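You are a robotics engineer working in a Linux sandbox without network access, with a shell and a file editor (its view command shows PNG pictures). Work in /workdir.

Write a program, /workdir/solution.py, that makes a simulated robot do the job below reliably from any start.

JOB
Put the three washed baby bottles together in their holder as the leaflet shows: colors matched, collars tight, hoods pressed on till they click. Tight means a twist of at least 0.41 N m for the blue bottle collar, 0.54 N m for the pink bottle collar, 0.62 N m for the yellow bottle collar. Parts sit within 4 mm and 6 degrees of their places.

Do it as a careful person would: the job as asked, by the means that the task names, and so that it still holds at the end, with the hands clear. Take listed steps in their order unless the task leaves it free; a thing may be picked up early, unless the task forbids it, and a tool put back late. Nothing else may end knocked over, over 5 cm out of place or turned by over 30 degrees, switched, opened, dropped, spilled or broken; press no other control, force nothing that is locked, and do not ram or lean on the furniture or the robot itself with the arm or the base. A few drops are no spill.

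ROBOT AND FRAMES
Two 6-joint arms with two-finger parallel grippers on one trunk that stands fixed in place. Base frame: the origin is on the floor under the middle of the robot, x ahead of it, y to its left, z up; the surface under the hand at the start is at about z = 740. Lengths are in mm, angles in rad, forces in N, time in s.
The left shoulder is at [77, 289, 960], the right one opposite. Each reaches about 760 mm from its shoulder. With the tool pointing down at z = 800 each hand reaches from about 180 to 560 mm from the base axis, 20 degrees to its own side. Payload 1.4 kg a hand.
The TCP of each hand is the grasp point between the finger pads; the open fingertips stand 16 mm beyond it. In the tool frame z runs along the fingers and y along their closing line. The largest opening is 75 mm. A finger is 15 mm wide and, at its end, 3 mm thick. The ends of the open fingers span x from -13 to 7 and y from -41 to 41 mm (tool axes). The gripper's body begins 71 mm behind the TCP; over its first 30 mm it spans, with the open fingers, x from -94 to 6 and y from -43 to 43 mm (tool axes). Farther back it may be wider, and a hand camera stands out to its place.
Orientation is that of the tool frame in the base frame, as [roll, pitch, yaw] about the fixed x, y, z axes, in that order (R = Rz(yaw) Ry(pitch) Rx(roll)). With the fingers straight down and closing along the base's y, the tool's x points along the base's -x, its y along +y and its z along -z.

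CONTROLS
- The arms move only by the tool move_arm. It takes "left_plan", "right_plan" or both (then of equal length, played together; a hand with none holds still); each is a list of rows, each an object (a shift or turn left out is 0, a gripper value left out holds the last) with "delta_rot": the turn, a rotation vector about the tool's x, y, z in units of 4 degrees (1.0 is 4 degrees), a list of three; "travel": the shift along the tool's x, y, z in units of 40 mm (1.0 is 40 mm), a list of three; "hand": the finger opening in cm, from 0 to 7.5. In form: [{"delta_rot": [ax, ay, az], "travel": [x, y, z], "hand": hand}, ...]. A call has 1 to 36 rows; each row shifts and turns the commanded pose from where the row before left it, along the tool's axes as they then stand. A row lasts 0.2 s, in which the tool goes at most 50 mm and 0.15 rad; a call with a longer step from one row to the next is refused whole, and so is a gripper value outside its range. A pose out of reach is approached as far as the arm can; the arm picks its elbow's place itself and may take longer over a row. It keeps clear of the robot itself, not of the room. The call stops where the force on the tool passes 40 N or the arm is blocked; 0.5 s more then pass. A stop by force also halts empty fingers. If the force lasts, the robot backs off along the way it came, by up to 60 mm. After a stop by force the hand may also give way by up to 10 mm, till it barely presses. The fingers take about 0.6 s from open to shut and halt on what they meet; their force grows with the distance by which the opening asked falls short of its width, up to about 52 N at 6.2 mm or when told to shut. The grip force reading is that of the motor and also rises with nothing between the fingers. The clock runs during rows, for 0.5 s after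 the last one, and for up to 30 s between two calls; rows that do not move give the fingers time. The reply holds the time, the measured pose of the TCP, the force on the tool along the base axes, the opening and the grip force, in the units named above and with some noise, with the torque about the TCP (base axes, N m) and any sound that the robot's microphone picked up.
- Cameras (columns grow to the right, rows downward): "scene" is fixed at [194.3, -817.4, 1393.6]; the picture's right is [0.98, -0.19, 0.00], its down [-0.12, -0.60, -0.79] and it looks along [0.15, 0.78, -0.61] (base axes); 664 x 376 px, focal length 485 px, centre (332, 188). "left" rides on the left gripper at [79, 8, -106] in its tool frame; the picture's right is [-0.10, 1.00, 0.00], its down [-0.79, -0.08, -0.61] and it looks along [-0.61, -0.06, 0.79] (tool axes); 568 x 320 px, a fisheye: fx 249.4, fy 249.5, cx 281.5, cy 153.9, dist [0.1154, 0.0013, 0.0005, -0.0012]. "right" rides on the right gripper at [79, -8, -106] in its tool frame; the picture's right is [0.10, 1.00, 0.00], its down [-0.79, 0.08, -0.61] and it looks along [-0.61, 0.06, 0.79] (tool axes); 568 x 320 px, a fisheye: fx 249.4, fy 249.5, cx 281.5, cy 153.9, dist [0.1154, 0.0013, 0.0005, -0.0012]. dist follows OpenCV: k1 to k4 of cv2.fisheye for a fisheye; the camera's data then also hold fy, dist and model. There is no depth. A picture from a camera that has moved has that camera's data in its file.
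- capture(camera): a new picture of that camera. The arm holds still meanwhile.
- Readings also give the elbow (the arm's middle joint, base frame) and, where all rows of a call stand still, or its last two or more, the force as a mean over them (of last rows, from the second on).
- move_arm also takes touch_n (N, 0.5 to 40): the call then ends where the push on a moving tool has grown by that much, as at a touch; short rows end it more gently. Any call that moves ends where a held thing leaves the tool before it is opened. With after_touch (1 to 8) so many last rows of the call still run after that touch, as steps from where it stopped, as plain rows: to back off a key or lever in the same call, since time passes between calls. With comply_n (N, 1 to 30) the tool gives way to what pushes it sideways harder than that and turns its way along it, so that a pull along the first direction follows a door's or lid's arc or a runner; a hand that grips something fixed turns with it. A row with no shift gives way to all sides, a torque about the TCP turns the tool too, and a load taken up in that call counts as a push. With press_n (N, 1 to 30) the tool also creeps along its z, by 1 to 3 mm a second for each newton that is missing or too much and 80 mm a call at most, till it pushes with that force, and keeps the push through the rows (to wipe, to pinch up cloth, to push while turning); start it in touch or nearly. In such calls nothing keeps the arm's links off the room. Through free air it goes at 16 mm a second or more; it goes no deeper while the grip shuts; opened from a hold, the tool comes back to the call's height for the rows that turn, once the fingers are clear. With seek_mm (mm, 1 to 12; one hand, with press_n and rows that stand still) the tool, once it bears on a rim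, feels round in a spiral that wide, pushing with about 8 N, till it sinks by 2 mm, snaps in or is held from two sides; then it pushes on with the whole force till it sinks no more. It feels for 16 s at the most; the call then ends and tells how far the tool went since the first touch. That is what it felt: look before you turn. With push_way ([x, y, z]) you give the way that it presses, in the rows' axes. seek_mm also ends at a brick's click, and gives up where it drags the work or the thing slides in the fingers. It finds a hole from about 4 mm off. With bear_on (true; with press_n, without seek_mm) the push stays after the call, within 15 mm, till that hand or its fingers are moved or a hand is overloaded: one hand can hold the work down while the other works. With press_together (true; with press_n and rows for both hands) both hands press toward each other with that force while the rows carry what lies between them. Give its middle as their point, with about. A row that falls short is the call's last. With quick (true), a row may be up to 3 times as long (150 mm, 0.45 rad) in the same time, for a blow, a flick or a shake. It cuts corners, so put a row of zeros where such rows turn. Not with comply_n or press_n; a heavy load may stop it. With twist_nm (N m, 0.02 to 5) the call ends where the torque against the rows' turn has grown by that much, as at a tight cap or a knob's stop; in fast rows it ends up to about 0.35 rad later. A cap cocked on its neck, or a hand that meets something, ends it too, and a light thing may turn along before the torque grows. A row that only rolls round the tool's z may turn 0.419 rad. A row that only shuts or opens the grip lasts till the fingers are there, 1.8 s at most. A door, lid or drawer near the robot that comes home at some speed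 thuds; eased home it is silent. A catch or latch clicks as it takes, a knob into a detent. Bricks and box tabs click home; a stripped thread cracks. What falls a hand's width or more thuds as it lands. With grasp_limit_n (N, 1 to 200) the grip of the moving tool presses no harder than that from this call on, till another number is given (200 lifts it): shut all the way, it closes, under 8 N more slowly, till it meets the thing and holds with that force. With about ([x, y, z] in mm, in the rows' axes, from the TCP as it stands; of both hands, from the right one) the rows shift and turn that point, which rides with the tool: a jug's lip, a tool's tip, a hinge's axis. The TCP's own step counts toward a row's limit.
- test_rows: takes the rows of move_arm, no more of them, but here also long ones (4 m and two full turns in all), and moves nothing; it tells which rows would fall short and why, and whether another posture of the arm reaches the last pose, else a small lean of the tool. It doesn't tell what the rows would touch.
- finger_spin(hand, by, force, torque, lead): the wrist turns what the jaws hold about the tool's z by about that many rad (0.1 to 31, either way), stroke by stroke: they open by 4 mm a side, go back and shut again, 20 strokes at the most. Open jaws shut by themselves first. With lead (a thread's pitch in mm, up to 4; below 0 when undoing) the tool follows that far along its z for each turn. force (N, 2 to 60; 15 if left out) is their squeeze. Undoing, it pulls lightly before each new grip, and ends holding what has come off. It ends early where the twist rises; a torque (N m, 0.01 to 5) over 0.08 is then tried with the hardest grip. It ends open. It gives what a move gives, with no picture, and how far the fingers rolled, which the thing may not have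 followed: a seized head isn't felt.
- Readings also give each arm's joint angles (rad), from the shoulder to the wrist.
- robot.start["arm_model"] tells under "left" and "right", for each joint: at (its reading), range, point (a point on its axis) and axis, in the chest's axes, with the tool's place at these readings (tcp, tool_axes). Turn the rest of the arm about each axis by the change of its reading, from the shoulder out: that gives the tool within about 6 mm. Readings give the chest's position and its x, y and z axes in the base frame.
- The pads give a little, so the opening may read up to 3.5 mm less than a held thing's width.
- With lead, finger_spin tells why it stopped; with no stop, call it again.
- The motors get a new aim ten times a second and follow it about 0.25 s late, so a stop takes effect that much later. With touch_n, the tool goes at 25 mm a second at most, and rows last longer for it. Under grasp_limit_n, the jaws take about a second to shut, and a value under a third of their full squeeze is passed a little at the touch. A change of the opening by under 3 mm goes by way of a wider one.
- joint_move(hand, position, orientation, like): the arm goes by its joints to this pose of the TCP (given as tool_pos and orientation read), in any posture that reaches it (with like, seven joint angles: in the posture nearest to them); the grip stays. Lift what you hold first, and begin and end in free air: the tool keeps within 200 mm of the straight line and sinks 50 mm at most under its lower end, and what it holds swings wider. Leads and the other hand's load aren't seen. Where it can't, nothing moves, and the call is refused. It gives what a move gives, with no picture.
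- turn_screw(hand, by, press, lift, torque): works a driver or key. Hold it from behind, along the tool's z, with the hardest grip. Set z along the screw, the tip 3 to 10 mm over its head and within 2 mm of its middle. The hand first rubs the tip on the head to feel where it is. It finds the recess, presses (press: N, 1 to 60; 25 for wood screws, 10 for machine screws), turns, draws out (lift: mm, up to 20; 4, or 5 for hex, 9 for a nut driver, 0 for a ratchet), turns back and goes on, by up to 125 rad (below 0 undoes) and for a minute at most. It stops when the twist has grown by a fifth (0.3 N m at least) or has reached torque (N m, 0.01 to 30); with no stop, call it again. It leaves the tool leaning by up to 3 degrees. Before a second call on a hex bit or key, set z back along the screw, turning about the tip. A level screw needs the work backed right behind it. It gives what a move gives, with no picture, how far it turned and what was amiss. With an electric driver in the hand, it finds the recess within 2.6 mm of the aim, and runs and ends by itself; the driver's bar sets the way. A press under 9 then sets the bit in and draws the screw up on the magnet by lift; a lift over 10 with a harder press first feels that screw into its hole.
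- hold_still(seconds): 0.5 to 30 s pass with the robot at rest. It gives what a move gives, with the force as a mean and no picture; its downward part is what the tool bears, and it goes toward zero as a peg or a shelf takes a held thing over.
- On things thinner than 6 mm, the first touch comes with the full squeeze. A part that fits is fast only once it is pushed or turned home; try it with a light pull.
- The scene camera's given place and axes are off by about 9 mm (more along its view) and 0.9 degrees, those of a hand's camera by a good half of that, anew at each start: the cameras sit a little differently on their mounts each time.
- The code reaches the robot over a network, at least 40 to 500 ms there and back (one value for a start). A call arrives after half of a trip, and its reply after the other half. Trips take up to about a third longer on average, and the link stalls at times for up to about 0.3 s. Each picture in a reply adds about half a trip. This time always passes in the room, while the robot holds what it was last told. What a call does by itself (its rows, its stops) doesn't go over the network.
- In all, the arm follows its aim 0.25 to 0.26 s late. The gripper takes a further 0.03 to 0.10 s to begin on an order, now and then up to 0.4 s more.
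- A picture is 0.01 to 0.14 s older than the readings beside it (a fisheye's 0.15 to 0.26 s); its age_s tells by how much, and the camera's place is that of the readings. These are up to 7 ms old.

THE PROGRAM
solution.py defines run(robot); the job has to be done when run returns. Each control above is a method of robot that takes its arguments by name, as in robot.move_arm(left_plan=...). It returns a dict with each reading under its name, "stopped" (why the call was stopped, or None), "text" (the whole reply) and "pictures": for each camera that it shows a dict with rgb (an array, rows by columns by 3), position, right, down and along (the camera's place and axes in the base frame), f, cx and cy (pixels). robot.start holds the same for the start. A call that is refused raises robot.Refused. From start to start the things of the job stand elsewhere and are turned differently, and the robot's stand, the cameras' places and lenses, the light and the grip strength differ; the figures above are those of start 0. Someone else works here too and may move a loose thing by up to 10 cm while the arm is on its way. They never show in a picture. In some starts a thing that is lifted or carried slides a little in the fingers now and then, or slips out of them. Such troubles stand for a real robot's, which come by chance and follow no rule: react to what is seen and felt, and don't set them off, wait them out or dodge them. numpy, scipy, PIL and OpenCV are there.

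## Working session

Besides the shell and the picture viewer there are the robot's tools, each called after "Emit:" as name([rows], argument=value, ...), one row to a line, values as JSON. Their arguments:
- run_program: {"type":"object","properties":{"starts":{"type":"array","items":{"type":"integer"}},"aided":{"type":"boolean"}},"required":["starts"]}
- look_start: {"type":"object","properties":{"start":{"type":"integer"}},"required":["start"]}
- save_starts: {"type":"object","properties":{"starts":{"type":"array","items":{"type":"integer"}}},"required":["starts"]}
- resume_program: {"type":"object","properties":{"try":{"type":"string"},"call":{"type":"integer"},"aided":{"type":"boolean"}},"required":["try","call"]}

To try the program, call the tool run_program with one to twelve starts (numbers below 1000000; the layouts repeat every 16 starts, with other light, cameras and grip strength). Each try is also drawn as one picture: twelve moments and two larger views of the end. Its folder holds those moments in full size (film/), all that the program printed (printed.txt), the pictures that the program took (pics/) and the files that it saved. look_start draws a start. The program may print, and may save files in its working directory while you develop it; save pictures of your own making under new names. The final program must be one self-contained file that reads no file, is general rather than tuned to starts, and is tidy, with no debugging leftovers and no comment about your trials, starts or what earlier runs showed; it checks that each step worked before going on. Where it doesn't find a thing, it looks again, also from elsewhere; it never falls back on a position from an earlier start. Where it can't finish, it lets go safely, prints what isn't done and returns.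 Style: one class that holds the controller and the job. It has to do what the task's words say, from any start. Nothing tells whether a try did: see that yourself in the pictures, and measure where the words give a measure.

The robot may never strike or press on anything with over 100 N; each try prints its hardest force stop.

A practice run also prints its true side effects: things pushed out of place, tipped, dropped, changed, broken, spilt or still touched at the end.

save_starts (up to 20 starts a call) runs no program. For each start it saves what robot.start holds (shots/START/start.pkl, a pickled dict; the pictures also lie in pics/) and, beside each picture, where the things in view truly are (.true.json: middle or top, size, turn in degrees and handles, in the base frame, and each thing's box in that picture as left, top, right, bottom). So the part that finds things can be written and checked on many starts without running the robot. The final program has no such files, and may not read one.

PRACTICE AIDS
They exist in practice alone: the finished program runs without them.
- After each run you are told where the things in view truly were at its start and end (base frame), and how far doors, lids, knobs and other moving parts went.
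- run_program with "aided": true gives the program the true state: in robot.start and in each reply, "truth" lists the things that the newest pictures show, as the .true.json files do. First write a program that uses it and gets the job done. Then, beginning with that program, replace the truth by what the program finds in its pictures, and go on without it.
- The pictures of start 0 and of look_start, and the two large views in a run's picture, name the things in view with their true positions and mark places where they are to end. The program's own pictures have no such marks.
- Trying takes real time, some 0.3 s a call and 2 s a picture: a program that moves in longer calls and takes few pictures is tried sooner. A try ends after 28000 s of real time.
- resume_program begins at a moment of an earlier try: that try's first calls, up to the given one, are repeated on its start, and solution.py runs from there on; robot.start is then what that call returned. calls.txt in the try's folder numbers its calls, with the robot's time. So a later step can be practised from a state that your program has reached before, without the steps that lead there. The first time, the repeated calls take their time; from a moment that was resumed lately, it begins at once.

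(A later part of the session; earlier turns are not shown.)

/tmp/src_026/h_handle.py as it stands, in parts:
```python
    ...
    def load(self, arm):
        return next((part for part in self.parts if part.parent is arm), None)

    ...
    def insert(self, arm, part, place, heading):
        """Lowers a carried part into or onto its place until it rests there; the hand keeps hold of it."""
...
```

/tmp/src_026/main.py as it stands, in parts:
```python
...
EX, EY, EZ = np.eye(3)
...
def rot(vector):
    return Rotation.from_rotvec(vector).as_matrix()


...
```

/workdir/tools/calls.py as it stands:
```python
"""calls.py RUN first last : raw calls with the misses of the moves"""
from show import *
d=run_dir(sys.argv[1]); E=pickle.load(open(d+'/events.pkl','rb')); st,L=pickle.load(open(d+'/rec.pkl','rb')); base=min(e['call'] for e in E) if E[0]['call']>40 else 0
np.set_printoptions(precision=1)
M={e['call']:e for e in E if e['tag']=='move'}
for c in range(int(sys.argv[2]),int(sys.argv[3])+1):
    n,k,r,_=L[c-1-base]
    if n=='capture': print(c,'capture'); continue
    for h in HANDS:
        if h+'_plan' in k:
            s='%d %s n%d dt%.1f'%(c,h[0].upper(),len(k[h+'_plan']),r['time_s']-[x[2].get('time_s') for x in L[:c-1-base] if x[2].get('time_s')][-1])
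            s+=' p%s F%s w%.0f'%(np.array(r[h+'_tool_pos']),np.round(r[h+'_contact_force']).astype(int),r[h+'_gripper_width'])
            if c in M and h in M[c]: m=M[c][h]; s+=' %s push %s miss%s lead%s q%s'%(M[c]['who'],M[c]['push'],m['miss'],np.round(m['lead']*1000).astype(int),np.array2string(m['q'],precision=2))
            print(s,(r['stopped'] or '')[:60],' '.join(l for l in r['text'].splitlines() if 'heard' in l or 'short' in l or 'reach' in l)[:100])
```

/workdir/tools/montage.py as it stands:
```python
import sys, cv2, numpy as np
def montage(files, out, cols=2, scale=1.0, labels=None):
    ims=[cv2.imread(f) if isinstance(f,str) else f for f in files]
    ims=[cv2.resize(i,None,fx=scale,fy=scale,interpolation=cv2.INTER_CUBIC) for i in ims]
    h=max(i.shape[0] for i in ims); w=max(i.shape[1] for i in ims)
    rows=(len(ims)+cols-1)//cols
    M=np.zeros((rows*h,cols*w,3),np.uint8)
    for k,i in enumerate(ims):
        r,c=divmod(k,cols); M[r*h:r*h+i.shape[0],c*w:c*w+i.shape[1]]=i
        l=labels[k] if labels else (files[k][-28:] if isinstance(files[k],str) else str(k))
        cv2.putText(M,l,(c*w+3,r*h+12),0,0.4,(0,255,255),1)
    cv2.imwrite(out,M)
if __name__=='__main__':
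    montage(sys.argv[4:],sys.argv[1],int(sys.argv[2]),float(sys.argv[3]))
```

```bash
cd /workdir; export PYTHONWARNINGS=ignore; python tools/calls.py 026_18 327 348; python tools/show.py 026_18 300 360; python tools/calls.py 026_24 520 545 | grep -v capture;  python tools/calls.py 026_22 682 700 | grep -v capture
```

```text
327 capture
328 R n20 dt6.1 p[ 626.9 -268.2  933.3] F[-8  4 -1] w68 travel push None miss[1.1 0.4 8.4] lead[-5 24 -6  9 -9 -7] q[-0.13  0.9   0.89  0.86  0.69 -1.04]  
329 capture
330 R n11 dt4.1 p[ 628.2 -269.6  864.3] F[0 1 1] w68 reach_for push None miss[ 1.4 -0.8  1.6] lead[-4 21  8 -4 -9 -6] q[-0.13  0.96  1.06  0.64  0.69 -1.04]  
331 capture
332 R n3 dt2.2 p[ 626.2 -265.9  861.3] F[-8  2  0] w68 settle push None miss[-0.7 -0.3 -1.9] lead[ 4 12  2 -6 -7 -2] q[-0.13  0.97  1.05  0.67  0.69 -1.04]  
333 R n3 dt1.5 p[ 626.9 -264.9  859.8] F[ 3 -2  0] w68 settle push None miss[ 0.   0.6 -3.7] lead[  3 -15   6  -2  -7  -4] q[-0.12  0.97  1.06  0.64  0.69 -1.04]  
334 R n3 dt1.5 p[ 627.1 -268.2  865.2] F[ 5 -1  0] w68 settle push None miss[-0.2  0.4  1. ] lead[ -4 -16   0  -3  -8  -3] q[-0.13  0.96  1.05  0.66  0.69 -1.04]  
335 R n1 dt1.8 p[ 627.2 -267.8  866.7] F[-2  1  0] w48  
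336 R n17 dt4.8 p[ 626.1 -258.8  870.3] F[1 0 1] w48 run_down push 12 miss[ 2.1 -1.5  0.8] lead[0 0 0 0 0 0] q[ 0.18  0.68  1.64 -0.1   2.02  0.35] stopped in row 17 (right hand): the arm was blocked; the com 
337 R n4 dt2.0 p[ 623.  -258.9  866.9] F[-2  0  0] w68  
338 R n6 dt2.1 p[ 618.3 -259.5  887.8] F[ 0 -1 -2] w68 get_clear push None miss[ -5.5  -0.6 -13.9] lead[ -1 -23  -6 -10   2   0] q[0.18 0.64 1.58 0.06 2.02 0.35]  
339 R n26 dt6.4 p[ 626.3 -266.3  921.9] F[-9  2 -1] w68 travel push None miss[-1.6  2.  -2.7] lead[ -9  -4  12 -17 -13   1] q[-0.1   0.99  0.73  1.01  0.77 -1.06]  
340 capture
341 R n10 dt4.0 p[ 629.7 -270.   858.5] F[1 0 2] w68 reach_for push None miss[-2.3 -1.2 -4.4] lead[ -6  -8  23 -30 -12  12] q[-0.11  1.03  0.9   0.8   0.77 -1.06]  
342 capture
343 R n4 dt2.4 p[ 627.1 -265.7  849.6] F[ 4 -2  0] w68 settle push None miss[ -4.8   0.1 -14.1] lead[  4 -20   8 -14 -12  12] q[-0.1   1.03  0.94  0.77  0.77 -1.06]  
344 R n6 dt2.1 p[ 630.9 -264.4  862.4] F[ 4 -1 -1] w68 settle push None miss[-1.1  1.5 -2.1] lead[  3 -23 -11   9  -8   7] q[-0.1   1.01  0.92  0.78  0.76 -1.05]  
345 R n3 dt1.5 p[ 631.  -268.6  863.8] F[-1  1 -2] w68 settle push None miss[-1.2  0.4 -0.5] lead[ -4 -23 -12   3   4   9] q[-0.11  1.01  0.92  0.78  0.77 -1.05]  
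346 R n1 dt1.9 p[ 631.3 -268.9  865.3] F[ 0  0 -1] w48  
347 R n16 dt4.6 p[ 629.  -258.3  867. ] F[1 0 1] w48 run_down push 12 miss[ 0.9  0.2 -1.2] lead[0 0 0 0 0 0] q[ 0.13  0.69  1.59 -0.02  1.84  0.25] stopped in row 16 (right hand): the arm was blocked; the com 
348 R n4 dt2.0 p[ 628.  -258.3  866.1] F[0 0 1] w68  
  301 insert R | collar 0.83 z850.4 t0.2 err(-1.3 0.3 0.4) t1 o: bo1.1 ve1.6 bo1.2 ni0.8 ni1.1 cu0.7 cu0.7
  303 insert R | collar 0.88 z858.6 t1.6 err(-1.4 0.1 1.6) t1 o: bo1.1 ve1.6 bo1.2 ni0.8 ni1.1 cu0.7 cu0.8
  308 insert R | collar 0.82 z856.5 t1.3 err(-0.7 0.9 0.5) t2 o: bo1.1 ve1.6 bo1.2 ni0.9 ni1.1 cu0.7 cu0.8
  310 insert R | collar 0.85 z856.8 t1.0 err(-1.8 -0.0 -0.2) t0 o: bo1.1 ve1.6 bo1.2 ni1.0 ni1.1 cu0.7 cu0.7
  316 insert R | collar 0.85 z855.9 t0.5 err(-1.2 0.4 -0.1) t2 o: bo1.1 ve1.6 bo1.2 ni0.9 ni1.1 cu0.7 cu0.7
  318 insert R | collar 0.88 z863.8 t1.4 err(-1.9 0.6 0.8) t0 o: bo1.1 ve1.6 ve1.6 bo1.3 ni1.0 ni1.1 cu0.7 cu0.8
  324 insert R | collar 0.83 z845.9 t1.0 err(-0.7 0.6 -0.1) t1 o: bo1.2 ve1.5 bo1.3 ni0.9 ni1.0 cu0.6 cu0.8
  327 withdraw R | collar 0.88 z846.3 t1.1 err(-1.1 0.8 0.3) t0 o: bo1.2 ni0.8
327 tighten yellow collar
327 run_down yellow collar
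  329 reach_for R | collar 0.82 z845.1 t1.2 err(0.2 0.4 -0.9) t0 o: bo1.1 ve1.4 ni0.8 ni0.9
  331 reach_for R | collar 0.83 z845.2 t1.1 err(0.3 0.3 -0.8) t0 o: 
336 Trying again: the right hand was stopped: stopped in row 17 (right hand): the arm was blocked; the commanded pose is now the measured one.
336 get_clear 
338 tighten yellow collar
338 run_down yellow collar
  340 reach_for R | collar 0.88 z845.0 t1.2 err(0.7 -1.6 0.0) t0 o: bo0.8 ve1.4 ni0.9 ni1.0
  342 reach_for R | collar 0.71 z845.1 t1.2 err(0.6 -1.8 0.1) t0 o: 
347 Trying again: the right hand was stopped: stopped in row 16 (right hand): the arm was blocked; the commanded pose is now the measured one.
347 get_clear 
349 tighten yellow collar
349 run_down yellow collar
  351 reach_for R | collar 0.85 z844.8 t1.2 err(0.6 -1.7 0.8) t0 o: bo0.9 ve1.3 ni0.8 ni1.0 cu0.6
  353 reach_for R | collar 0.82 z844.8 t1.1 err(0.6 -1.7 0.8) t0 o: 
358 Trying again: the right hand was stopped: stopped in row 16 (right hand): the arm was blocked; the commanded pose is now the measured one.
358 get_clear 
360 tighten yellow collar
360 run_down yellow collar
520 R n24 dt5.4 p[ 606.  -183.2  864.3] F[-8  1  0] w68 run_down push None miss[-0.1 -0.4  0.6] lead[ -3  12 -11   9  -5  -5] q[ 0.05  0.91  1.11  0.67  0.78 -1.07]  
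522 R n1 dt1.9 p[ 606.4 -182.9  864.4] F[0 2 1] w49  
523 R n20 dt4.7 p[ 596.3 -170.1  862.6] F[-3 -1  9] w49 run_down push 12 miss[-3.3  1.6 -7.5] lead[  3   3 -20  11  23   8] q[0.36 0.69 1.58 0.09 2.1  0.52]  
524 R n6 dt2.1 p[ 597.4 -170.6  865.6] F[-5 -2  0] w68  
525 R n24 dt5.4 p[ 605.  -182.7  863.6] F[-8  1 -1] w68 run_down push None miss[-0.7  0.4  0.9] lead[ -4  15 -17  14  -5  -6] q[ 0.05  0.9   1.13  0.66  0.78 -1.07]  
527 R n1 dt1.9 p[ 606.  -182.5  863.7] F[-5  1  0] w49  
529 R n7 dt2.2 p[ 605.2 -182.8  898.7] F[-1  2 -4] w49 pick_up push None miss[ -1.2  -0.3 -10.4] lead[ -3 -30  -7   6  -1  -2] q[ 0.05  0.9   0.98  0.83  0.77 -1.07]  
530 R n32 dt7.0 p[ 369.2   -0.4 1003.1] F[4 1 0] w49 travel push None miss[ 0.  -1.6 -4.1] lead[  8 -21  12  -4   8   3] q[ 0.57  0.18  1.7   0.64  0.85 -0.81]  
532 L n32 dt7.4 p[370.2 103.3 954.3] F[-3  0  1] w75 travel push None miss[-1.   0.9  2.8] lead[  5  31 -29  41  -9 -33] q[ 0.13  0.17  2.15  0.33  0.23 -1.02]  
534 L n8 dt2.4 p[370.6  37.9 941.5] F[0 1 2] w75 twist_tight push None miss[ 0.5 -2.   6.7] lead[ 2 19 -3 17  3 -7] q[ 0.33  0.22  2.27 -0.31  0.36 -0.54]  
536 L n6 dt1.9 p[366.4  -3.6 923.2] F[-3  2  2] w75 twist_tight push None miss[-2.2  0.2 -2. ] lead[  2  17 -14  -8   3   5] q[ 0.45  0.31  2.25 -0.49  0.46 -0.39]  
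538 L n3 dt1.4 p[369.9  -3.5 925.7] F[-3  2  2] w75 settle push None miss[ 0.4 -1.4  0.5] lead[-7 15 -9 -9 -6  5] q[ 0.44  0.32  2.24 -0.48  0.45 -0.39]  
539 L n3 dt1.1 p[370.1  -1.7 926. ] F[ 4 -2 -2] w75 settle push None miss[0.5 0.1 0.5] lead[ -5 -12   7   0  -3   0] q[ 0.44  0.32  2.25 -0.49  0.45 -0.39]  
540 L n1 dt1.7 p[369.   -1.4 927. ] F[ 2 -1 -1] w51  
541 L n5 dt1.6 p[369.3  -0.7 926.9] F[ 3 -2  0] w50  
541 R n5 dt1.6 p[ 369.1    0.4 1003.5] F[ 2  2 -1] w49  
542 L n5 dt1.6 p[369.2  -0.5 926.3] F[ 4 -2  0] w50  
542 R n5 dt1.6 p[ 368.8    1.9 1003.1] F[5 1 1] w49  
543 L n5 dt1.5 p[368.8  -0.  926.3] F[ 4 -2 -1] w50  
543 R n5 dt1.5 p[ 367.8    2.3 1003.9] F[5 2 2] w49  
544 L n5 dt1.6 p[369.   -0.4 927.1] F[ 4 -1  0] w50  
544 R n5 dt1.6 p[ 367.6    2.5 1004.9] F[6 2 1] w49  
545 L n5 dt1.6 p[369.   -1.3 927.2] F[ 3 -1  0] w50  
545 R n5 dt1.6 p[ 366.7    2.  1005.5] F[5 3 1] w49  
683 L n13 dt3.9 p[606.8  37.  936.3] F[-8  6 -3] w68 travel push None miss[ 0.3  0.1 12.5] lead[  6  42 -30  29  12   6] q[0.6  1.02 0.69 0.81 2.36 0.87]  
685 L n11 dt3.5 p[609.3  32.5 877.5] F[1 0 1] w68 reach_for push None miss[ 2.9 -2.6 13.9] lead[ 4 29 12 -6  6 -4] q[0.61 1.04 0.87 0.59 2.37 0.88]  
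687 L n6 dt2.1 p[606.3  33.8 864.9] F[-7  6  0] w68 settle push None miss[ 0.1 -0.7  1.7] lead[  4  25 -17  14   7 -12] q[0.61 1.06 0.88 0.59 2.37 0.88]  
688 L n1 dt1.5 p[607.2  34.2 865.4] F[1 0 2] w48  
689 L n11 dt3.4 p[608.   40.1 865.2] F[-1  0  1] w48 run_down push 12 miss[ 0.3  0.3 -1.4] lead[0 0 0 0 0 0] q[ 0.48  0.78  1.48 -0.09  1.73  0.18] stopped in row 11 (left hand): the arm was blocked; the comm 
690 L n4 dt1.7 p[607.4  40.1 864.7] F[2 0 1] w68  
691 L n6 dt1.8 p[605.1  42.7 887.8] F[ 0  0 -3] w68 get_clear push None miss[ -2.5   2.4 -12.2] lead[ -1 -20 -12   5   5   1] q[0.47 0.74 1.43 0.02 1.73 0.18]  
692 L n17 dt4.3 p[605.2  35.2 927. ] F[-7  6 -1] w68 travel push None miss[-1.1 -0.2  3.5] lead[  5  26 -29  14  21  15] q[0.61 1.03 0.68 0.81 2.35 0.86]  
694 L n10 dt3.5 p[604.   33.9 863.3] F[ 3 -1  2] w68 reach_for push None miss[-2.6 -0.6 -0.1] lead[ 2 20 -4 -3 16 12] q[0.61 1.05 0.9  0.58 2.37 0.87]  
696 L n3 dt1.5 p[605.8  37.4 860.9] F[-6  4  1] w68 settle push None miss[-1.8  0.5 -2.4] lead[ -6  15 -10   1  11   9] q[0.61 1.07 0.88 0.6  2.37 0.88]  
697 L n3 dt1.2 p[608.9  37.9 865.1] F[-3  2 -1] w68 settle push None miss[1.2 0.6 1.7] lead[ -4 -12  -1 -13  11  -3] q[0.6  1.07 0.86 0.6  2.37 0.87]  
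698 L n3 dt1.2 p[607.2  33.8 865.5] F[ 3 -2  0] w68 settle push None miss[ 1.1 -0.7  2.5] lead[  3 -17  18 -22  10  -2] q[0.61 1.07 0.86 0.6  2.37 0.87]  
699 L n1 dt1.7 p[606.6  34.1 864.1] F[-3  3  0] w48  
700 L n11 dt3.4 p[608.1  39.7 863.6] F[ 0 -1  1] w48 run_down push 12 miss[ 0.8 -0.4 -1.7] lead[0 0 0 0 0 0] q[ 0.47  0.79  1.48 -0.1   1.73  0.16] stopped in row 11 (left hand): the arm was blocked; the comm 
```

```bash
cd /workdir; export PYTHONWARNINGS=ignore; python tools/show.py 026_22 455 475; python tools/show.py 026_20 585 712 | cut -c1-170; for r in 16 20 22 24 31; do python tools/show.py 026_$r | grep -E "^[-0-9]+\.[0-9][0-9] " | cut -c1-150; done
```

```text
  457 insert L | nipple 1.09 z860.8 t0.8 err(2.7 -1.7 6.8) t1 o: bo0.4 ve0.5 ve1.0 bo0.4 ni0.2
  459 insert L | nipple 1.10 z855.1 t2.5 err(-1.6 0.5 1.1) t3 o: bo1.2 ve1.5 ve1.6 bo1.1 ni1.1
  465 insert L | nipple 1.06 z853.6 t0.3 err(-1.9 0.6 -0.4) t0 o: bo1.2 ve1.4 ve1.3 bo1.1 ni1.1
  468 withdraw L | nipple 1.12 z854.0 t0.2 err(1.7 -0.3 -0.0) t0 o: ve1.4 bo0.9
468 fetch blue collar blue bottle left 0.65 take -0.96 give -0.31 ease 1.00
  470 reach_for L | collar 0.01 z739.8 t0.0 err(19.9 79.8 -0.2) t0 o: 
470 Trying again: the blue collar is not where it was.
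470 get_clear 
472 find_again 
  586 insert L | bottle 1.18 z744.9 t0.2 err(1.1 0.1 -1.1) t0 o: bo1.2 ho1.0 co0.8 co0.8 ni1.0 ni1.0 cu0.8 cu0.8
  589 withdraw L | bottle 1.30 z745.9 t0.3 err(1.4 0.3 -0.1) t0 o: co0.9 ni0.7 cu0.8
589 fetch pink hood pink bottle left 0.50 take -0.35 give -0.22 ease 1.00
  591 reach_for L | hood 1.01 z740.0 t0.0 err(-0.5 0.2 0.0) t0 o: bo1.1 co0.8 ni1.0 cu0.8
  593 reach_for L | hood 0.89 z739.9 t0.0 err(-0.5 0.2 -0.1) t0 o: 
  596 pick_up L | hood 0.83 z739.6 t0.2 err(-1.0 0.1 -0.4) t0 o: 
597 fit_on left pink hood pink bottle -0.22
  599 insert L | hood 0.91 z910.6 t0.7 err(-0.3 -0.1 0.6) t1 | bottle -- z745.7 t0.3 err(1.0 0.1 -0.3) t0 || est(3.0 -0.1 164.9) true(4.0 0.0 164.0) o: co0.9 co0.8 bo1.3 
  601 insert L | hood 0.90 z869.9 t0.6 err(-0.9 0.2 -0.1) t1 o: bo1.3 bo1.2 co0.9 co0.8 bo1.2 ni1.0 co0.9 ni0.9 cu0.7
  607 insert L | hood 0.87 z859.2 t0.6 err(-0.9 0.2 -0.8) t0 o: bo1.3 bo1.2 co0.9 co0.9 bo1.3 ni1.1 co0.9 ni0.9 cu1.0 cu0.7
607 press_home left pink hood
611 Trying again: the pink hood does not click.
611 get_clear 
612 fit_on left pink hood pink bottle -0.22
  614 insert L | hood 0.84 z908.6 t0.2 err(-2.1 0.4 3.6) t8 | bottle -- z745.7 t0.5 err(-0.1 -0.7 -0.3) t0 || est(1.4 -1.7 162.9) true(3.0 -3.0 159.0) o: co0.9 co0.9 bo1.
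  616 insert L | hood 0.88 z868.8 t0.5 err(-2.1 0.7 3.8) t8 o: bo1.3 bo1.2 co0.9 co0.9 bo1.3 ni1.0 co0.9 ni0.9 cu0.8
  621 insert L | hood 0.86 z855.8 t0.2 err(-1.9 0.1 2.8) t7 o: bo1.3 bo1.2 co0.9 co1.0 bo1.2 ni1.0 co0.8 ni0.8 cu0.9 cu0.7
621 press_home left pink hood
  628 withdraw L | hood 0.85 z853.1 t1.1 err(1.0 -0.1 -0.9) t0 o: bo1.1 co1.0
628 fetch blue hood blue bottle left 0.50 take -1.02 give -0.76 ease 1.00
  630 reach_for L | hood 0.76 z740.1 t0.0 err(-0.1 -0.1 0.1) t0 o: 
  632 reach_for L | hood 0.83 z740.1 t0.0 err(-0.1 -0.1 0.1) t0 o: 
  634 pick_up L | hood 0.82 z739.8 t0.1 err(-1.3 -0.1 -0.2) t0 o: 
635 fit_on left blue hood blue bottle -0.76
  637 insert L | hood 0.95 z907.8 t0.3 err(-0.3 0.6 -1.2) t0 | bottle -- z745.6 t0.2 err(0.7 0.3 -0.4) t0 || est(-0.8 -0.6 162.2) true(0.0 -1.0 163.0) o: bo1.1 ho0.9 co0.
  639 insert L | hood 0.93 z866.4 t0.2 err(-0.4 0.8 -0.6) t0 o: bo1.1 bo1.2 ho0.8 co0.9 co0.9 cu0.9 cu0.7
  645 insert L | hood 0.94 z858.6 t0.4 err(-0.8 0.7 -1.4) t0 o: bo1.1 bo1.2 ho0.8 co0.9 co0.9 cu0.9 cu0.8
645 press_home left blue hood
  652 withdraw L | hood 0.98 z853.2 t0.8 err(0.5 -0.5 -0.8) t0 o: bo1.1 co1.0
652 fetch yellow hood yellow bottle left 0.50 take -0.21 give -0.88 ease 1.00
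  654 reach_for L | hood 1.06 z740.1 t0.0 err(-0.2 -0.1 0.1) t0 o: 
  656 reach_for L | hood 0.94 z740.0 t0.0 err(-0.2 -0.1 0.0) t0 o: 
  661 pick_up L | hood 1.01 z739.6 t0.2 err(-0.9 -0.1 -0.4) t0 o: 
662 fit_on left yellow hood yellow bottle -0.88
  664 insert L | hood 0.94 z904.2 t0.4 err(-0.9 0.8 0.2) t1 | bottle -- z745.9 t0.1 err(-0.1 -0.1 -0.1) t0 || est(-0.8 -1.0 158.3) true(0.0 -2.0 158.0) o: ho0.9 co0.9 ni0
  666 insert L | hood 0.93 z867.7 t0.6 err(-2.0 0.9 -0.3) t1 o: ho0.7 bo1.2 co0.9
  671 insert L | hood 0.91 z859.2 t0.4 err(-1.5 1.4 -0.8) t1 o: ho0.7 bo1.2 co1.0
671 press_home left yellow hood
675 Trying again: the yellow hood does not click.
675 get_clear 
676 fit_on left yellow hood yellow bottle -0.88
  678 insert L | hood 0.94 z909.6 t0.2 err(-1.0 0.5 0.6) t2 | bottle -- z745.9 t0.2 err(-0.0 -0.7 -0.1) t0 || est(1.2 -0.7 163.7) true(2.0 -2.0 163.0) o: ho0.9 co0.9 ni0.
  680 insert L | hood 0.91 z868.0 t0.1 err(-1.9 1.0 0.0) t2 o: ho0.7 bo1.2 co0.9
  686 insert L | hood 0.90 z858.1 t0.2 err(-1.7 1.3 0.1) t2 o: ho0.7 bo1.2 co1.0 cu0.9
686 press_home left yellow hood
690 Trying again: the yellow hood does not click.
690 get_clear 
691 fit_on left yellow hood yellow bottle -0.88
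  693 insert L | hood 0.86 z908.8 t0.3 err(-1.9 1.0 1.8) t6 | bottle -- z745.9 t0.4 err(-0.7 -0.7 -0.1) t0 || est(0.0 -2.2 162.9) true(1.0 -4.0 161.0) o: ho0.9 co0.9 ni0.
  695 insert L | hood 0.87 z869.2 t0.5 err(-1.9 1.2 2.2) t6 o: ho0.7 bo1.2 co0.9
  701 insert L | hood 0.90 z854.9 t0.7 err(-1.2 0.8 1.9) t5 o: ho0.8 bo1.2 co1.0 cu0.8
701 press_home left yellow hood
705 Trying again: the yellow hood does not click.
705 get_clear 
706 fit_on left yellow hood yellow bottle -0.88
  708 insert L | hood 0.91 z908.3 t0.4 err(-1.1 1.0 1.3) t3 | bottle -- z746.0 t0.5 err(-1.4 -4.6 -53.0) t3 || est(2.8 1.6 162.2) true(2.0 -4.0 108.0) o: ho0.9 co0.4 ni-0
  710 insert L | hood 0.90 z866.0 t0.6 err(-0.4 0.7 1.0) t3 o: ho0.7 bo1.0 co0.5
0.22 0.40 0.65 0.79 0.99 1.15 0.69 0.31 -0.10 528 fit_on right pink bottle pink cup 0.89
0.30 0.46 0.63 0.90 0.41 -0.10 639 fit_on left blue bottle blue cup -0.61
0.11 0.11 0.12 0.12 0.12 0.08 0.11 0.11 0.07 0.12 0.12 0.07 0.14 0.11 0.17 0.41 -0.07   766 tighten R | bottle 1.17 z886.9 t0.4 err(-0.1 0.4 0.9) t1 o
0.11 0.13 0.13 0.23 0.32 0.52 0.73 0.93 1.12 1.31 0.80 0.42 -0.02 789 fit_on right yellow bottle yellow cup 0.26
0.28 0.48 0.62 0.80 1.06 0.52 0.18 347 fit_on left blue bottle blue cup -0.16
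0.30 0.43 0.62 0.89 1.08 1.25 0.75 0.36 -0.09 454 fit_on left pink bottle pink cup -0.07
0.30 0.46 0.69 0.88 1.08 1.09 1.01 1.34 0.78 0.46 -0.02 576 fit_on left yellow bottle yellow cup 0.02
0.11 0.15 0.09 0.11 0.13 0.11 0.16 0.12 0.15 0.09 0.12 0.16 0.11 0.17 0.14 0.14 -0.01   623 tighten L | bottle 1.27 z888.7 t1.1 err(-0.1 -1.5 1.7) t1 
0.12 0.19 0.22 0.36 0.53 0.71 0.85 0.38 -0.12 642 fit_on left blue bottle blue cup -0.31
0.10 0.08 0.12 0.12 0.12 0.14 0.11 0.12 0.09 0.13 0.11 0.09 0.11 0.08 0.46 0.59 0.07   561 tighten R | bottle 1.10 z886.2 t0.8 err(-0.2 -1.2 0.2) t1 o
0.07 0.16 0.28 0.32 0.56 0.81 0.98 0.69 0.99 0.90 1.05 1.37 0.80 0.41 -0.11 586 fit_on right yellow bottle yellow cup 0.23
0.07 0.09 0.15 0.12 0.11 0.11 0.11 0.15 0.08 0.08 0.10 0.11 0.25 0.51 0.66 0.92 0.35 -0.08   711 tighten R | bottle 1.25 z885.2 t0.7 err(-0.4 -0.6 0.2
0.21 0.30 0.51 0.76 0.90 0.68 0.70 1.02 1.17 0.60 0.26 -0.22 734 fit_on right pink bottle pink cup -0.08
0.10 0.10 0.11 0.12 0.10 0.18 0.10 0.19 0.31 0.45 0.66 0.95 0.35 -0.08 1191 fit_on left blue bottle blue cup -0.50
0.12 0.11 0.10 0.11 0.10 0.12 0.11 0.12 0.08 0.06 0.08 0.15 0.08 0.10 0.06 0.10 -0.10   405 tighten L | bottle 1.19 z881.8 t1.1 err(0.6 -0.1 0.8) t1 o
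0.11 0.14 0.23 0.38 0.55 0.77 1.08 0.51 0.02 424 fit_on left blue bottle blue cup -0.34
```

```bash
cd /workdir; export PYTHONWARNINGS=ignore; cat > /tmp/col.py <<'E'
import sys; sys.path.insert(0,'/workdir/tools')
from show import *
for d in sorted(glob.glob('/workdir/runs/%s*'%sys.argv[1])):
    E=pickle.load(open(d+'/events.pkl','rb')); out=[]; cur=None
    for e in E:
        if e['tag']=='call' and e['name']=='fit_on': cur=e['what'].split(); out.append('\n%d %s:'%(e['call'],cur[1])) if cur[2]==sys.argv[2] else 0
        if e['tag']=='inspect' and e['who']=='insert' and cur[2]==sys.argv[2] and e['truth']:
            T=e['truth']; g=lambda n:[t for t in T if t['name']==n]
            c=g('%s bottle %s'%(cur[1],cur[2])); b=g(cur[1]+' baby bottle')
            if not c or not b or c[0]['foot_top_z'][0]>(857 if cur[2]=='collar' else 860): continue
            c,b=c[0],b[0]; B=np.array(b['centre'][:2]); h=float(cur[-1]); R=rot(-h*EZ)[:2,:2]
            def o(L):
                L=[np.array(t['centre'][:2])-B for t in L if norm(np.array(t['centre'][:2])-B)<20]
                return '%d,%d'%tuple((R@L[0]).round()) if L else '-'
            out.append('%d c%s n%s v%s%s|'%(c['foot_top_z'][0]-800,o([c]),o(g('bottle nipple')),o(g('bottle vent')),' t%d'%b['tilt'] if b['tilt'] else ''))
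    print(d[-8:],' '.join(out))
E
python /tmp/col.py 026 collar
```

```text
_start16 
330 pink: 56 c3,-5 n2,-3 v1,-2| 56 c5,-4 n2,-3 v2,-1| 50 c2,-3 n2,-3 v1,-2| 53 c-4,0 n-4,0 v-3,1| 56 c5,-2 n1,-2 v1,-2| 50 c-3,-1 n-3,-1 v-2,0| 51 c2,-2 n1,-2 v1,-2| 54 c-2,2 n-2,1 v-2,1| 51 c4,0 n3,-1 v2,0| 
381 pink: 56 c5,-3 n2,0 v3,-1| 51 c-3,3 n-2,2 v-2,1 t1| 56 c6,-2 n3,-2 v2,-1| 55 c3,-1 n-1,0 v-1,0 t1| 56 c6,-3 n3,-1 v2,-1| 57 c-1,1 n0,0 v-1,1| 56 c4,-3 n3,-1 v3,-1| 54 c-4,2 n-4,2 v-3,2 t1| 50 c2,-2 n2,-3 v1,-2| 56 c8,-1 n4,0 v3,-1 t1| 
432 pink: 56 c7,2 n2,4 v2,2 t1| 53 c0,1 n1,1 v0,0| 56 c6,3 n2,3 v1,2 t1| 53 c-4,-1 n-4,-1 v-3,0 t1| 46 c1,1 n1,1 v1,1 t1| 
553 blue: 55 c-2,-1 n-1,-2 v0,-1| 56 c6,2 n2,-1 v3,0| 46 c-1,1 n-1,1 v-1,0 t1| 
662 yellow: 56 c5,-2 n2,0 v2,0| 57 c-1,-2 n0,1 v-1,0 t1| 56 c5,-1 n2,0 v2,0| 56 c5,1 n2,0 v2,0| 46 c0,0 n-1,-1 v-1,0|
_start18 
275 yellow: 56 c4,0 n0,-1 v1,-1| 56 c4,1 n1,-1 v2,0| 55 c-4,0 n-3,-1 v-2,0| 51 c3,1 n3,1 v2,1| 53 c-3,0 n-3,1 v-2,1| 50 c3,1 n3,1 v2,0| 57 c-3,0 n-2,0 v-2,0| 56 c6,0 n2,1 v2,0| 57 c5,1 n0,1 v2,1 t1| 56 c5,1 n1,1 v2,1| 46 c-1,0 n-2,1 v0,0 t1|
_start20 
275 blue: 46 c0,0 n0,0 v-| 
368 pink: 46 c1,-1 n1,-2 v1,-2 t1| 
474 yellow: 50 c2,-1 n2,0 v1,0| 53 c-5,-1 n-4,-1 v-3,0 t1| 50 c3,-1 n2,-1 v1,0| 56 c-5,-1 n-5,-1 v-1,0 t1| 46 c0,0 n1,0 v1,0|
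_start22 
534 blue: 56 c6,0 n3,1 v2,1| 57 c4,0 n0,1 v1,0 t2| 46 c0,0 n1,1 v-| 
661 pink: 56 c5,-1 n2,0 v2,1 t1| 47 c-2,1 n-2,1 v0,0 t2| 46 c0,0 n1,0 v1,0|
_start24 
312 yellow: 57 c2,-1 n5,1 v3,0 t3| 56 c6,1 n2,1 v2,1| 56 c-3,1 n-2,0 v-3,1| 56 c5,1 n2,1 v2,1| 54 c-3,1 n-3,1 v-2,0| 56 c6,2 n3,0 v2,1| 56 c5,-1 n1,1 v1,1| 56 c2,-1 n-2,0 v-2,-1| 56 c6,0 n2,1 v2,1| 57 c-2,-1 n-2,0 v-2,0| 56 c5,1 n2,1 v2,1| 
363 yellow: 56 c7,0 n2,1 v2,1| 56 c-4,1 n0,0 v-1,-1| 56 c7,0 n3,-1 v2,0| 56 c5,1 n3,0 v2,0| 56 c6,-1 n3,0 v2,0| 56 c2,-1 n-2,0 v-1,0 t1| 56 c7,0 n3,0 v2,1| 56 c6,1 n3,-1 v2,0| 
411 yellow: 56 c5,0 n2,1 v2,0| 56 c-1,0 n-2,0 v-2,-1| 56 c5,0 n2,0 v2,0| 57 c-4,1 n1,1 v0,1 t2| 56 c7,0 n3,0 v2,0| 56 c-1,-1 n0,0 v-1,0| 56 c7,-2 n3,-1 v2,-1| 56 c5,-1 n1,-1 v1,-1 t2| 55 c4,-1 n2,0 v2,0| 56 c5,0 n2,0 v2,0| 
462 yellow: 56 c7,0 n3,0 v2,0| 55 c0,-1 n0,0 v0,0| 55 c4,0 n2,1 v2,1| 55 c1,0 n0,0 v0,1 t1| 46 c0,0 n-1,0 v0,1| 
609 pink: 49 c-1,-1 n0,0 v-1,0| 54 c3,2 n1,0 v1,1| 46 c-1,1 n-1,1 v-2,1| 
759 blue: 57 c8,1 n3,1 v2,0 t1| 56 c3,1 n-1,2 v-1,2 t1| 55 c1,3 n0,1 v1,0| 57 c8,3 n4,2 v2,0 t1| 56 c-1,2 n0,1 v0,1| 56 c7,0 n3,1 v2,0| 56 c0,0 n-3,2 v-2,0 t1| 57 c7,2 n4,1 v3,1 t1| 56 c-2,1 n0,1 v0,1| 56 c7,2 n2,1 v1,0| 
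808 blue: 56 c7,0 n3,1 v2,1| 55 c9,-1 n5,1 v2,0 t2| 53 c4,0 n0,1 v0,1| 55 c8,2 n4,1 v2,1 t1| 53 c0,1 n-1,0 v-2,1| 55 c7,-1 n3,1 v2,0| 53 c1,0 n-2,2 v-2,0| 56 c8,0 n3,1 v2,0| 57 c2,0 n0,1 v-1,0| 56 c6,0 n2,1 v1,0| 
858 blue: 57 c7,0 n4,0 v2,0| 55 c-1,0 n-1,0 v-2,0| 57 c7,-1 n4,0 v2,0| 57 c1,0 n-1,0 v-2,0| 57 c8,1 n3,1 v2,0| 56 c0,-2 n0,0 v-1,0| 57 c10,-1 n7,0 v4,0 t3| 52 c4,1 n1,0 v0,1| 55 c8,1 n4,1 v2,1 t1| 54 c2,1 n-1,0 v-2,0| 54 c8,1 n3,1 v2,0| 
907 blue: 55 c9,-1 n4,0 v2,0 t1| 53 c0,1 n0,1 v-2,1| 57 c9,0 n5,1 v3,1 t2| 52 c4,1 n0,1 v-1,0| 54 c7,2 n3,1 v2,1| 56 c0,1 n0,0 v-1,0| 55 c7,-1 n4,0 v2,0| 53 c1,0 n-3,1 v-3,1 t1| 55 c8,0 n4,0 v2,0| 52 c3,1 n-1,0 v-2,0| 55 c8,0 n3,1 v2,0| 
958 blue: 56 c9,-1 n5,-1 v3,1 t2| 52 c3,-1 n-1,0 v-2,0| 55 c8,0 n3,1 v2,1 t1| 52 c3,1 n-1,3 v-2,1 t1| 57 c11,0 n8,1 v3,1 t4| 52 c5,1 n2,1 v1,0| 57 c12,1 n9,0 v4,0 t4| 55 c6,2 n2,0 v2,1| 55 c8,1 n4,0 v2,0 t1| 
1009 blue: 56 c11,-1 n7,-1 v4,0 t3| 51 c5,1 n3,1 v2,1| 56 c9,0 n5,1 v2,0 t2| 52 c2,1 n-2,0 v-2,0| 57 c10,1 n5,1 v3,1 t2| 57 c2,0 n-1,0 v-2,-1| 56 c9,-1 n6,0 v4,0 t2| 52 c7,-1 n3,-1 v2,0| 55 c9,-1 n5,-1 v3,-1 t2| 55 c5,1 n3,-1 v2,0| 55 c9,0 n4,-1 v3,-1 t1| 
1060 blue: 56 c8,1 n3,-2 v2,-1 t1| 50 c-1,0 n-3,1 v-1,0| 57 c9,0 n5,-1 v2,0 t2| 53 c5,1 n1,0 v0,0| 55 c7,2 n3,1 v2,1 t1| 50 c-2,0 n-2,0 v-2,0| 57 c9,-1 n6,0 v4,0 t2| 44 c0,0 n1,0 v0,0| 54 c10,0 n6,0 v3,1 t3| 50 c3,1 n0,1 v-1,0| 
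1109 blue: 44 c4,0 n4,1 v3,1 t1|
_start31 
314 blue: 55 c5,1 n3,0 v2,1 t1| 55 c5,1 n3,1 v3,1| 46 c0,0 n0,0 v0,1| 
445 yellow: 56 c4,0 n0,0 v0,-1| 56 c-1,0 n-5,0 v-3,0 t3| 56 c7,0 n4,1 v2,0| 51 c-3,0 n-3,1 v-2,0| 56 c4,0 n2,0 v2,0| 54 c-1,-1 n-1,0 v-1,-1| 56 c6,-1 n2,0 v2,-1| 56 c-1,-1 n-1,0 v-1,-1| 56 c7,0 n2,0 v1,0| 
496 yellow: 57 c7,0 n4,1 v2,0 t1| 56 c-4,1 n0,0 v0,-1| 56 c7,1 n2,0 v1,1| 56 c1,2 n-4,1 v-3,0 t2| 56 c6,0 n3,1 v1,1| 57 c0,2 n1,1 v1,0| 56 c5,-1 n2,0 v3,0| 50 c-3,-1 n-3,-1 v-1,-1| 56 c5,0 n3,0 v3,-1| 50 c-2,0 n-1,0 v-2,0 t1| 56 c6,2 n3,1 v2,0| 
545 yellow: 56 c6,1 n2,0 v1,1| 57 c-1,2 n0,1 v0,1| 56 c7,1 n3,1 v1,1| 55 c-1,1 n-5,1 v-3,0 t3| 56 c5,1 n2,1 v0,1| 57 c-3,1 n0,1 v1,1| 56 c4,3 n0,1 v2,1| 56 c3,2 n-1,0 v0,1 t1| 56 c6,2 n3,1 v2,0| 56 c6,1 n2,1 v1,1| 
596 yellow: 46 c0,0 n0,0 v0,0|
```

```bash
cd /workdir; export PYTHONWARNINGS=ignore; cat > /tmp/att.py <<'E'
import sys; sys.path.insert(0,'/workdir/tools')
from show import *
out={}
for d in sorted(glob.glob('/workdir/runs/%s*'%sys.argv[1])):
    E=pickle.load(open(d+'/events.pkl','rb')); cur=None
    for e in E:
        if e['tag']=='call' and e['name']=='fit_on': cur=e['what'].split(); Z=[]; out.setdefault(cur[2],[]).append((d[-2:],e['call'],Z))
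        if e['tag']=='inspect' and e['who']=='insert' and len(e['needed'])==1: Z.append('%.0f'%(e['parts'][e['needed'][0]][2][2,3]-746))
for k in('bottle','vent','nipple','hood'): print(k,' | '.join('%s@%d %s'%(a,c,','.join(Z[1::2])) for a,c,Z in out[k]))
E
python /tmp/att.py 026; python tools/show.py 026_22 392 468 | cut -c1-110; python tools/calls.py 026_16 302 313
```

```text
bottle 16@39 -1 | 16@61 0 | 16@85 0 | 16@528 0 | 16@639 -0 | 16@789 0 | 18@38 -0 | 18@58 1 | 18@78 1 | 20@41 0 | 20@64 -1 | 20@81 -0 | 20@347 -1 | 20@454 -0 | 20@576 -1 | 22@80 -0 | 22@99 -1 | 22@121 1 | 22@642 -1 | 24@68 0 | 24@91 25,27,29,1 | 24@136 -0 | 24@586 -1 | 24@734 -1 | 24@1191 -0 | 31@41 1 | 31@62 2 | 31@84 2 | 31@424 2
vent 16@105 42 | 16@126 42 | 16@149 42 | 18@101 42 | 18@122 41 | 18@143 42 | 20@109 41 | 20@152 41 | 20@175 42 | 22@144 41 | 22@166 40 | 22@199 41 | 22@221 49,49,42 | 24@165 41 | 24@185 42 | 24@217 41 | 31@123 42 | 31@145 42 | 31@167 42
nipple 16@172 107 | 16@205 108 | 16@237 115,115 | 16@263 116,116,108 | 16@299 110 | 18@166 116,115,115,107 | 18@212 107 | 18@244 115,107 | 20@202 106 | 20@232 107 | 20@255 107 | 22@269 107 | 22@297 108 | 22@397 118,118,117,117,117,116 | 22@448 115,108 | 24@237 107 | 24@260 107 | 24@292 106 | 31@186 118,108 | 31@258 107 | 31@282 119,109
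hood 16@812 113 | 16@827 112 | 16@863 107 | 16@878 108 | 16@893 108 | 16@908 108 | 16@923 108 | 16@938 109 | 16@953 109 | 16@968 109 | 20@597 113 | 20@612 110 | 20@635 113 | 20@662 113 | 20@676 112 | 20@691 109 | 20@706 108 | 20@721 108 | 20@736 108 | 20@751 108 | 20@766 108 | 20@779 108 | 20@794 108 | 24@1213 113 | 24@1228 112
  396 pick_up L | nipple 0.94 z741.8 t0.1 err(-4.4 1.1 0.8) t1 o: 
397 fit_on left amber nipple yellow bottle -0.26
  399 insert L | nipple 1.09 z871.9 t1.8 err(-4.7 1.7 1.9) t1 | bottle 1.17 z746.3 t0.5 err(0.7 0.7 0.3) t0 ||
  401 insert L | nipple 1.07 z865.3 t0.3 err(-4.0 1.7 0.3) t0 o: bo1.1 ve1.6 ve1.0 bo1.1 ni1.1
  407 insert L | nipple 1.06 z864.3 t1.5 err(-3.8 1.5 -0.7) t2 o: bo1.0 ve1.3 ve0.9 bo1.0 ni1.1
  409 insert L | nipple 1.11 z863.8 t0.3 err(-4.6 0.9 -0.2) t0 o: bo0.9 ve1.6 ve1.2 bo1.2 ni1.1
  415 insert L | nipple 1.06 z863.6 t1.2 err(-3.5 2.1 -0.4) t2 o: bo1.0 ve1.4 ve1.0 bo1.0 ni1.1
  417 insert L | nipple 1.10 z864.4 t1.2 err(-3.6 1.7 0.4) t1 o: bo1.0 ve1.3 bo1.2 ni1.1
  423 insert L | nipple 1.09 z862.9 t0.9 err(-3.0 0.8 -1.1) t1 o: bo1.1 ve1.5 ve1.1 bo1.1 ni1.1
  425 insert L | nipple 1.11 z863.5 t0.2 err(-3.2 1.0 -0.5) t0 o: bo1.1 ve1.6 ve1.2 bo1.2 ni1.1
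  431 insert L | nipple 1.09 z862.7 t1.0 err(-2.5 1.5 -1.3) t1 o: bo1.0 ve1.4 ve1.1 bo1.1 ni1.1
  433 insert L | nipple 1.12 z863.2 t0.6 err(-3.7 1.3 -0.8) t1 o: bo1.0 ve1.6 ve1.1 bo1.1 ni1.1
  439 insert L | nipple 1.07 z862.5 t1.1 err(-3.2 0.5 -1.5) t1 o: bo1.1 ve1.4 ve1.1 bo1.0 ni1.1
  441 insert L | nipple 1.14 z863.8 t0.3 err(-3.2 -0.7 -0.2) t1 o: bo1.0 ve1.7 ve1.2 bo1.2 ni1.1
  447 insert L | nipple 1.07 z862.5 t1.4 err(-2.4 -0.1 -1.5) t1 o: bo1.1 ve1.4 ve1.1 bo1.0 ni1.1
447 Trying again: the amber nipple does not go in.
447 get_clear 
448 fit_on left amber nipple yellow bottle -0.26
  450 insert L | nipple 1.12 z874.5 t2.0 err(-2.2 0.5 0.5) t2 | bottle 1.15 z745.8 t0.8 err(-0.3 0.7 -0.2) t0 
  452 insert L | nipple 1.15 z867.2 t1.0 err(-1.8 0.5 1.2) t1 o: bo1.1 ve1.4 ve1.1 bo1.1 ni1.1
  457 insert L | nipple 1.09 z860.8 t0.8 err(2.7 -1.7 6.8) t1 o: bo0.4 ve0.5 ve1.0 bo0.4 ni0.2
  459 insert L | nipple 1.10 z855.1 t2.5 err(-1.6 0.5 1.1) t3 o: bo1.2 ve1.5 ve1.6 bo1.1 ni1.1
  465 insert L | nipple 1.06 z853.6 t0.3 err(-1.9 0.6 -0.4) t0 o: bo1.2 ve1.4 ve1.3 bo1.1 ni1.1
  468 withdraw L | nipple 1.12 z854.0 t0.2 err(1.7 -0.3 -0.0) t0 o: ve1.4 bo0.9
468 fetch blue collar blue bottle left 0.65 take -0.96 give -0.31 ease 1.00
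302 R n6 dt2.7 p[ 501.1 -179.3  885.7] F[ 1 -1  5] w26 insert push None miss[ 0.3 -1.1 -0.5] lead[  6   6  16 -12   0   5] q[0.26 0.57 1.47 0.72 1.56 0.02]  
303 capture
304 R n6 dt2.4 p[ 513.1 -174.4  887.4] F[-8 -2  0] w26 settle push None miss[-3.5 -0.9  1.5] lead[ 6  9 -3 -8  1  6] q[0.26 0.64 1.35 0.79 1.56 0.02]  
305 R n3 dt1.2 p[ 513.5 -174.2  887.9] F[4 0 4] w26 settle push None miss[-3.  -0.7  1.3] lead[  5  -7  11 -19   1   5] q[0.26 0.63 1.36 0.78 1.56 0.02]  
306 R n3 dt1.2 p[ 513.5 -174.2  887.2] F[2 0 6] w26 settle push None miss[-3.1 -0.7  0.4] lead[  5  15   9 -21   0   5] q[0.26 0.63 1.37 0.77 1.56 0.02]  
307 R n5 dt1.5 p[ 513.4 -174.3  879.6] F[-5 -1  4] w26 insert push 0 miss[-3.  -0.7  4.4] lead[  5  22  16 -46   1   6] q[0.26 0.64 1.38 0.75 1.56 0.02]  
308 R n7 dt2.0 p[ 512.6 -174.4  878.3] F[-2  0 11] w26 insert push 4 miss[-0.8 -0.1 -1.2] lead[  4  20  15 -47  -2   6] q[0.26 0.64 1.38 0.75 1.56 0.02]  
309 capture
310 R n4 dt2.3 p[ 515.1 -175.3  880.3] F[-2 -1  1] w50  
311 R n6 dt1.8 p[ 520.7 -173.4  915.1] F[ 0 -1 -3] w50 withdraw push None miss[ 5.3  1.8 -7.5] lead[  2 -28  -8  24   0   0] q[0.26 0.63 1.25 0.87 1.56 0.02]  
312 capture
313 R n4 dt1.8 p[ 523.  -173.3  915. ] F[-1 -1  0] w50  
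```

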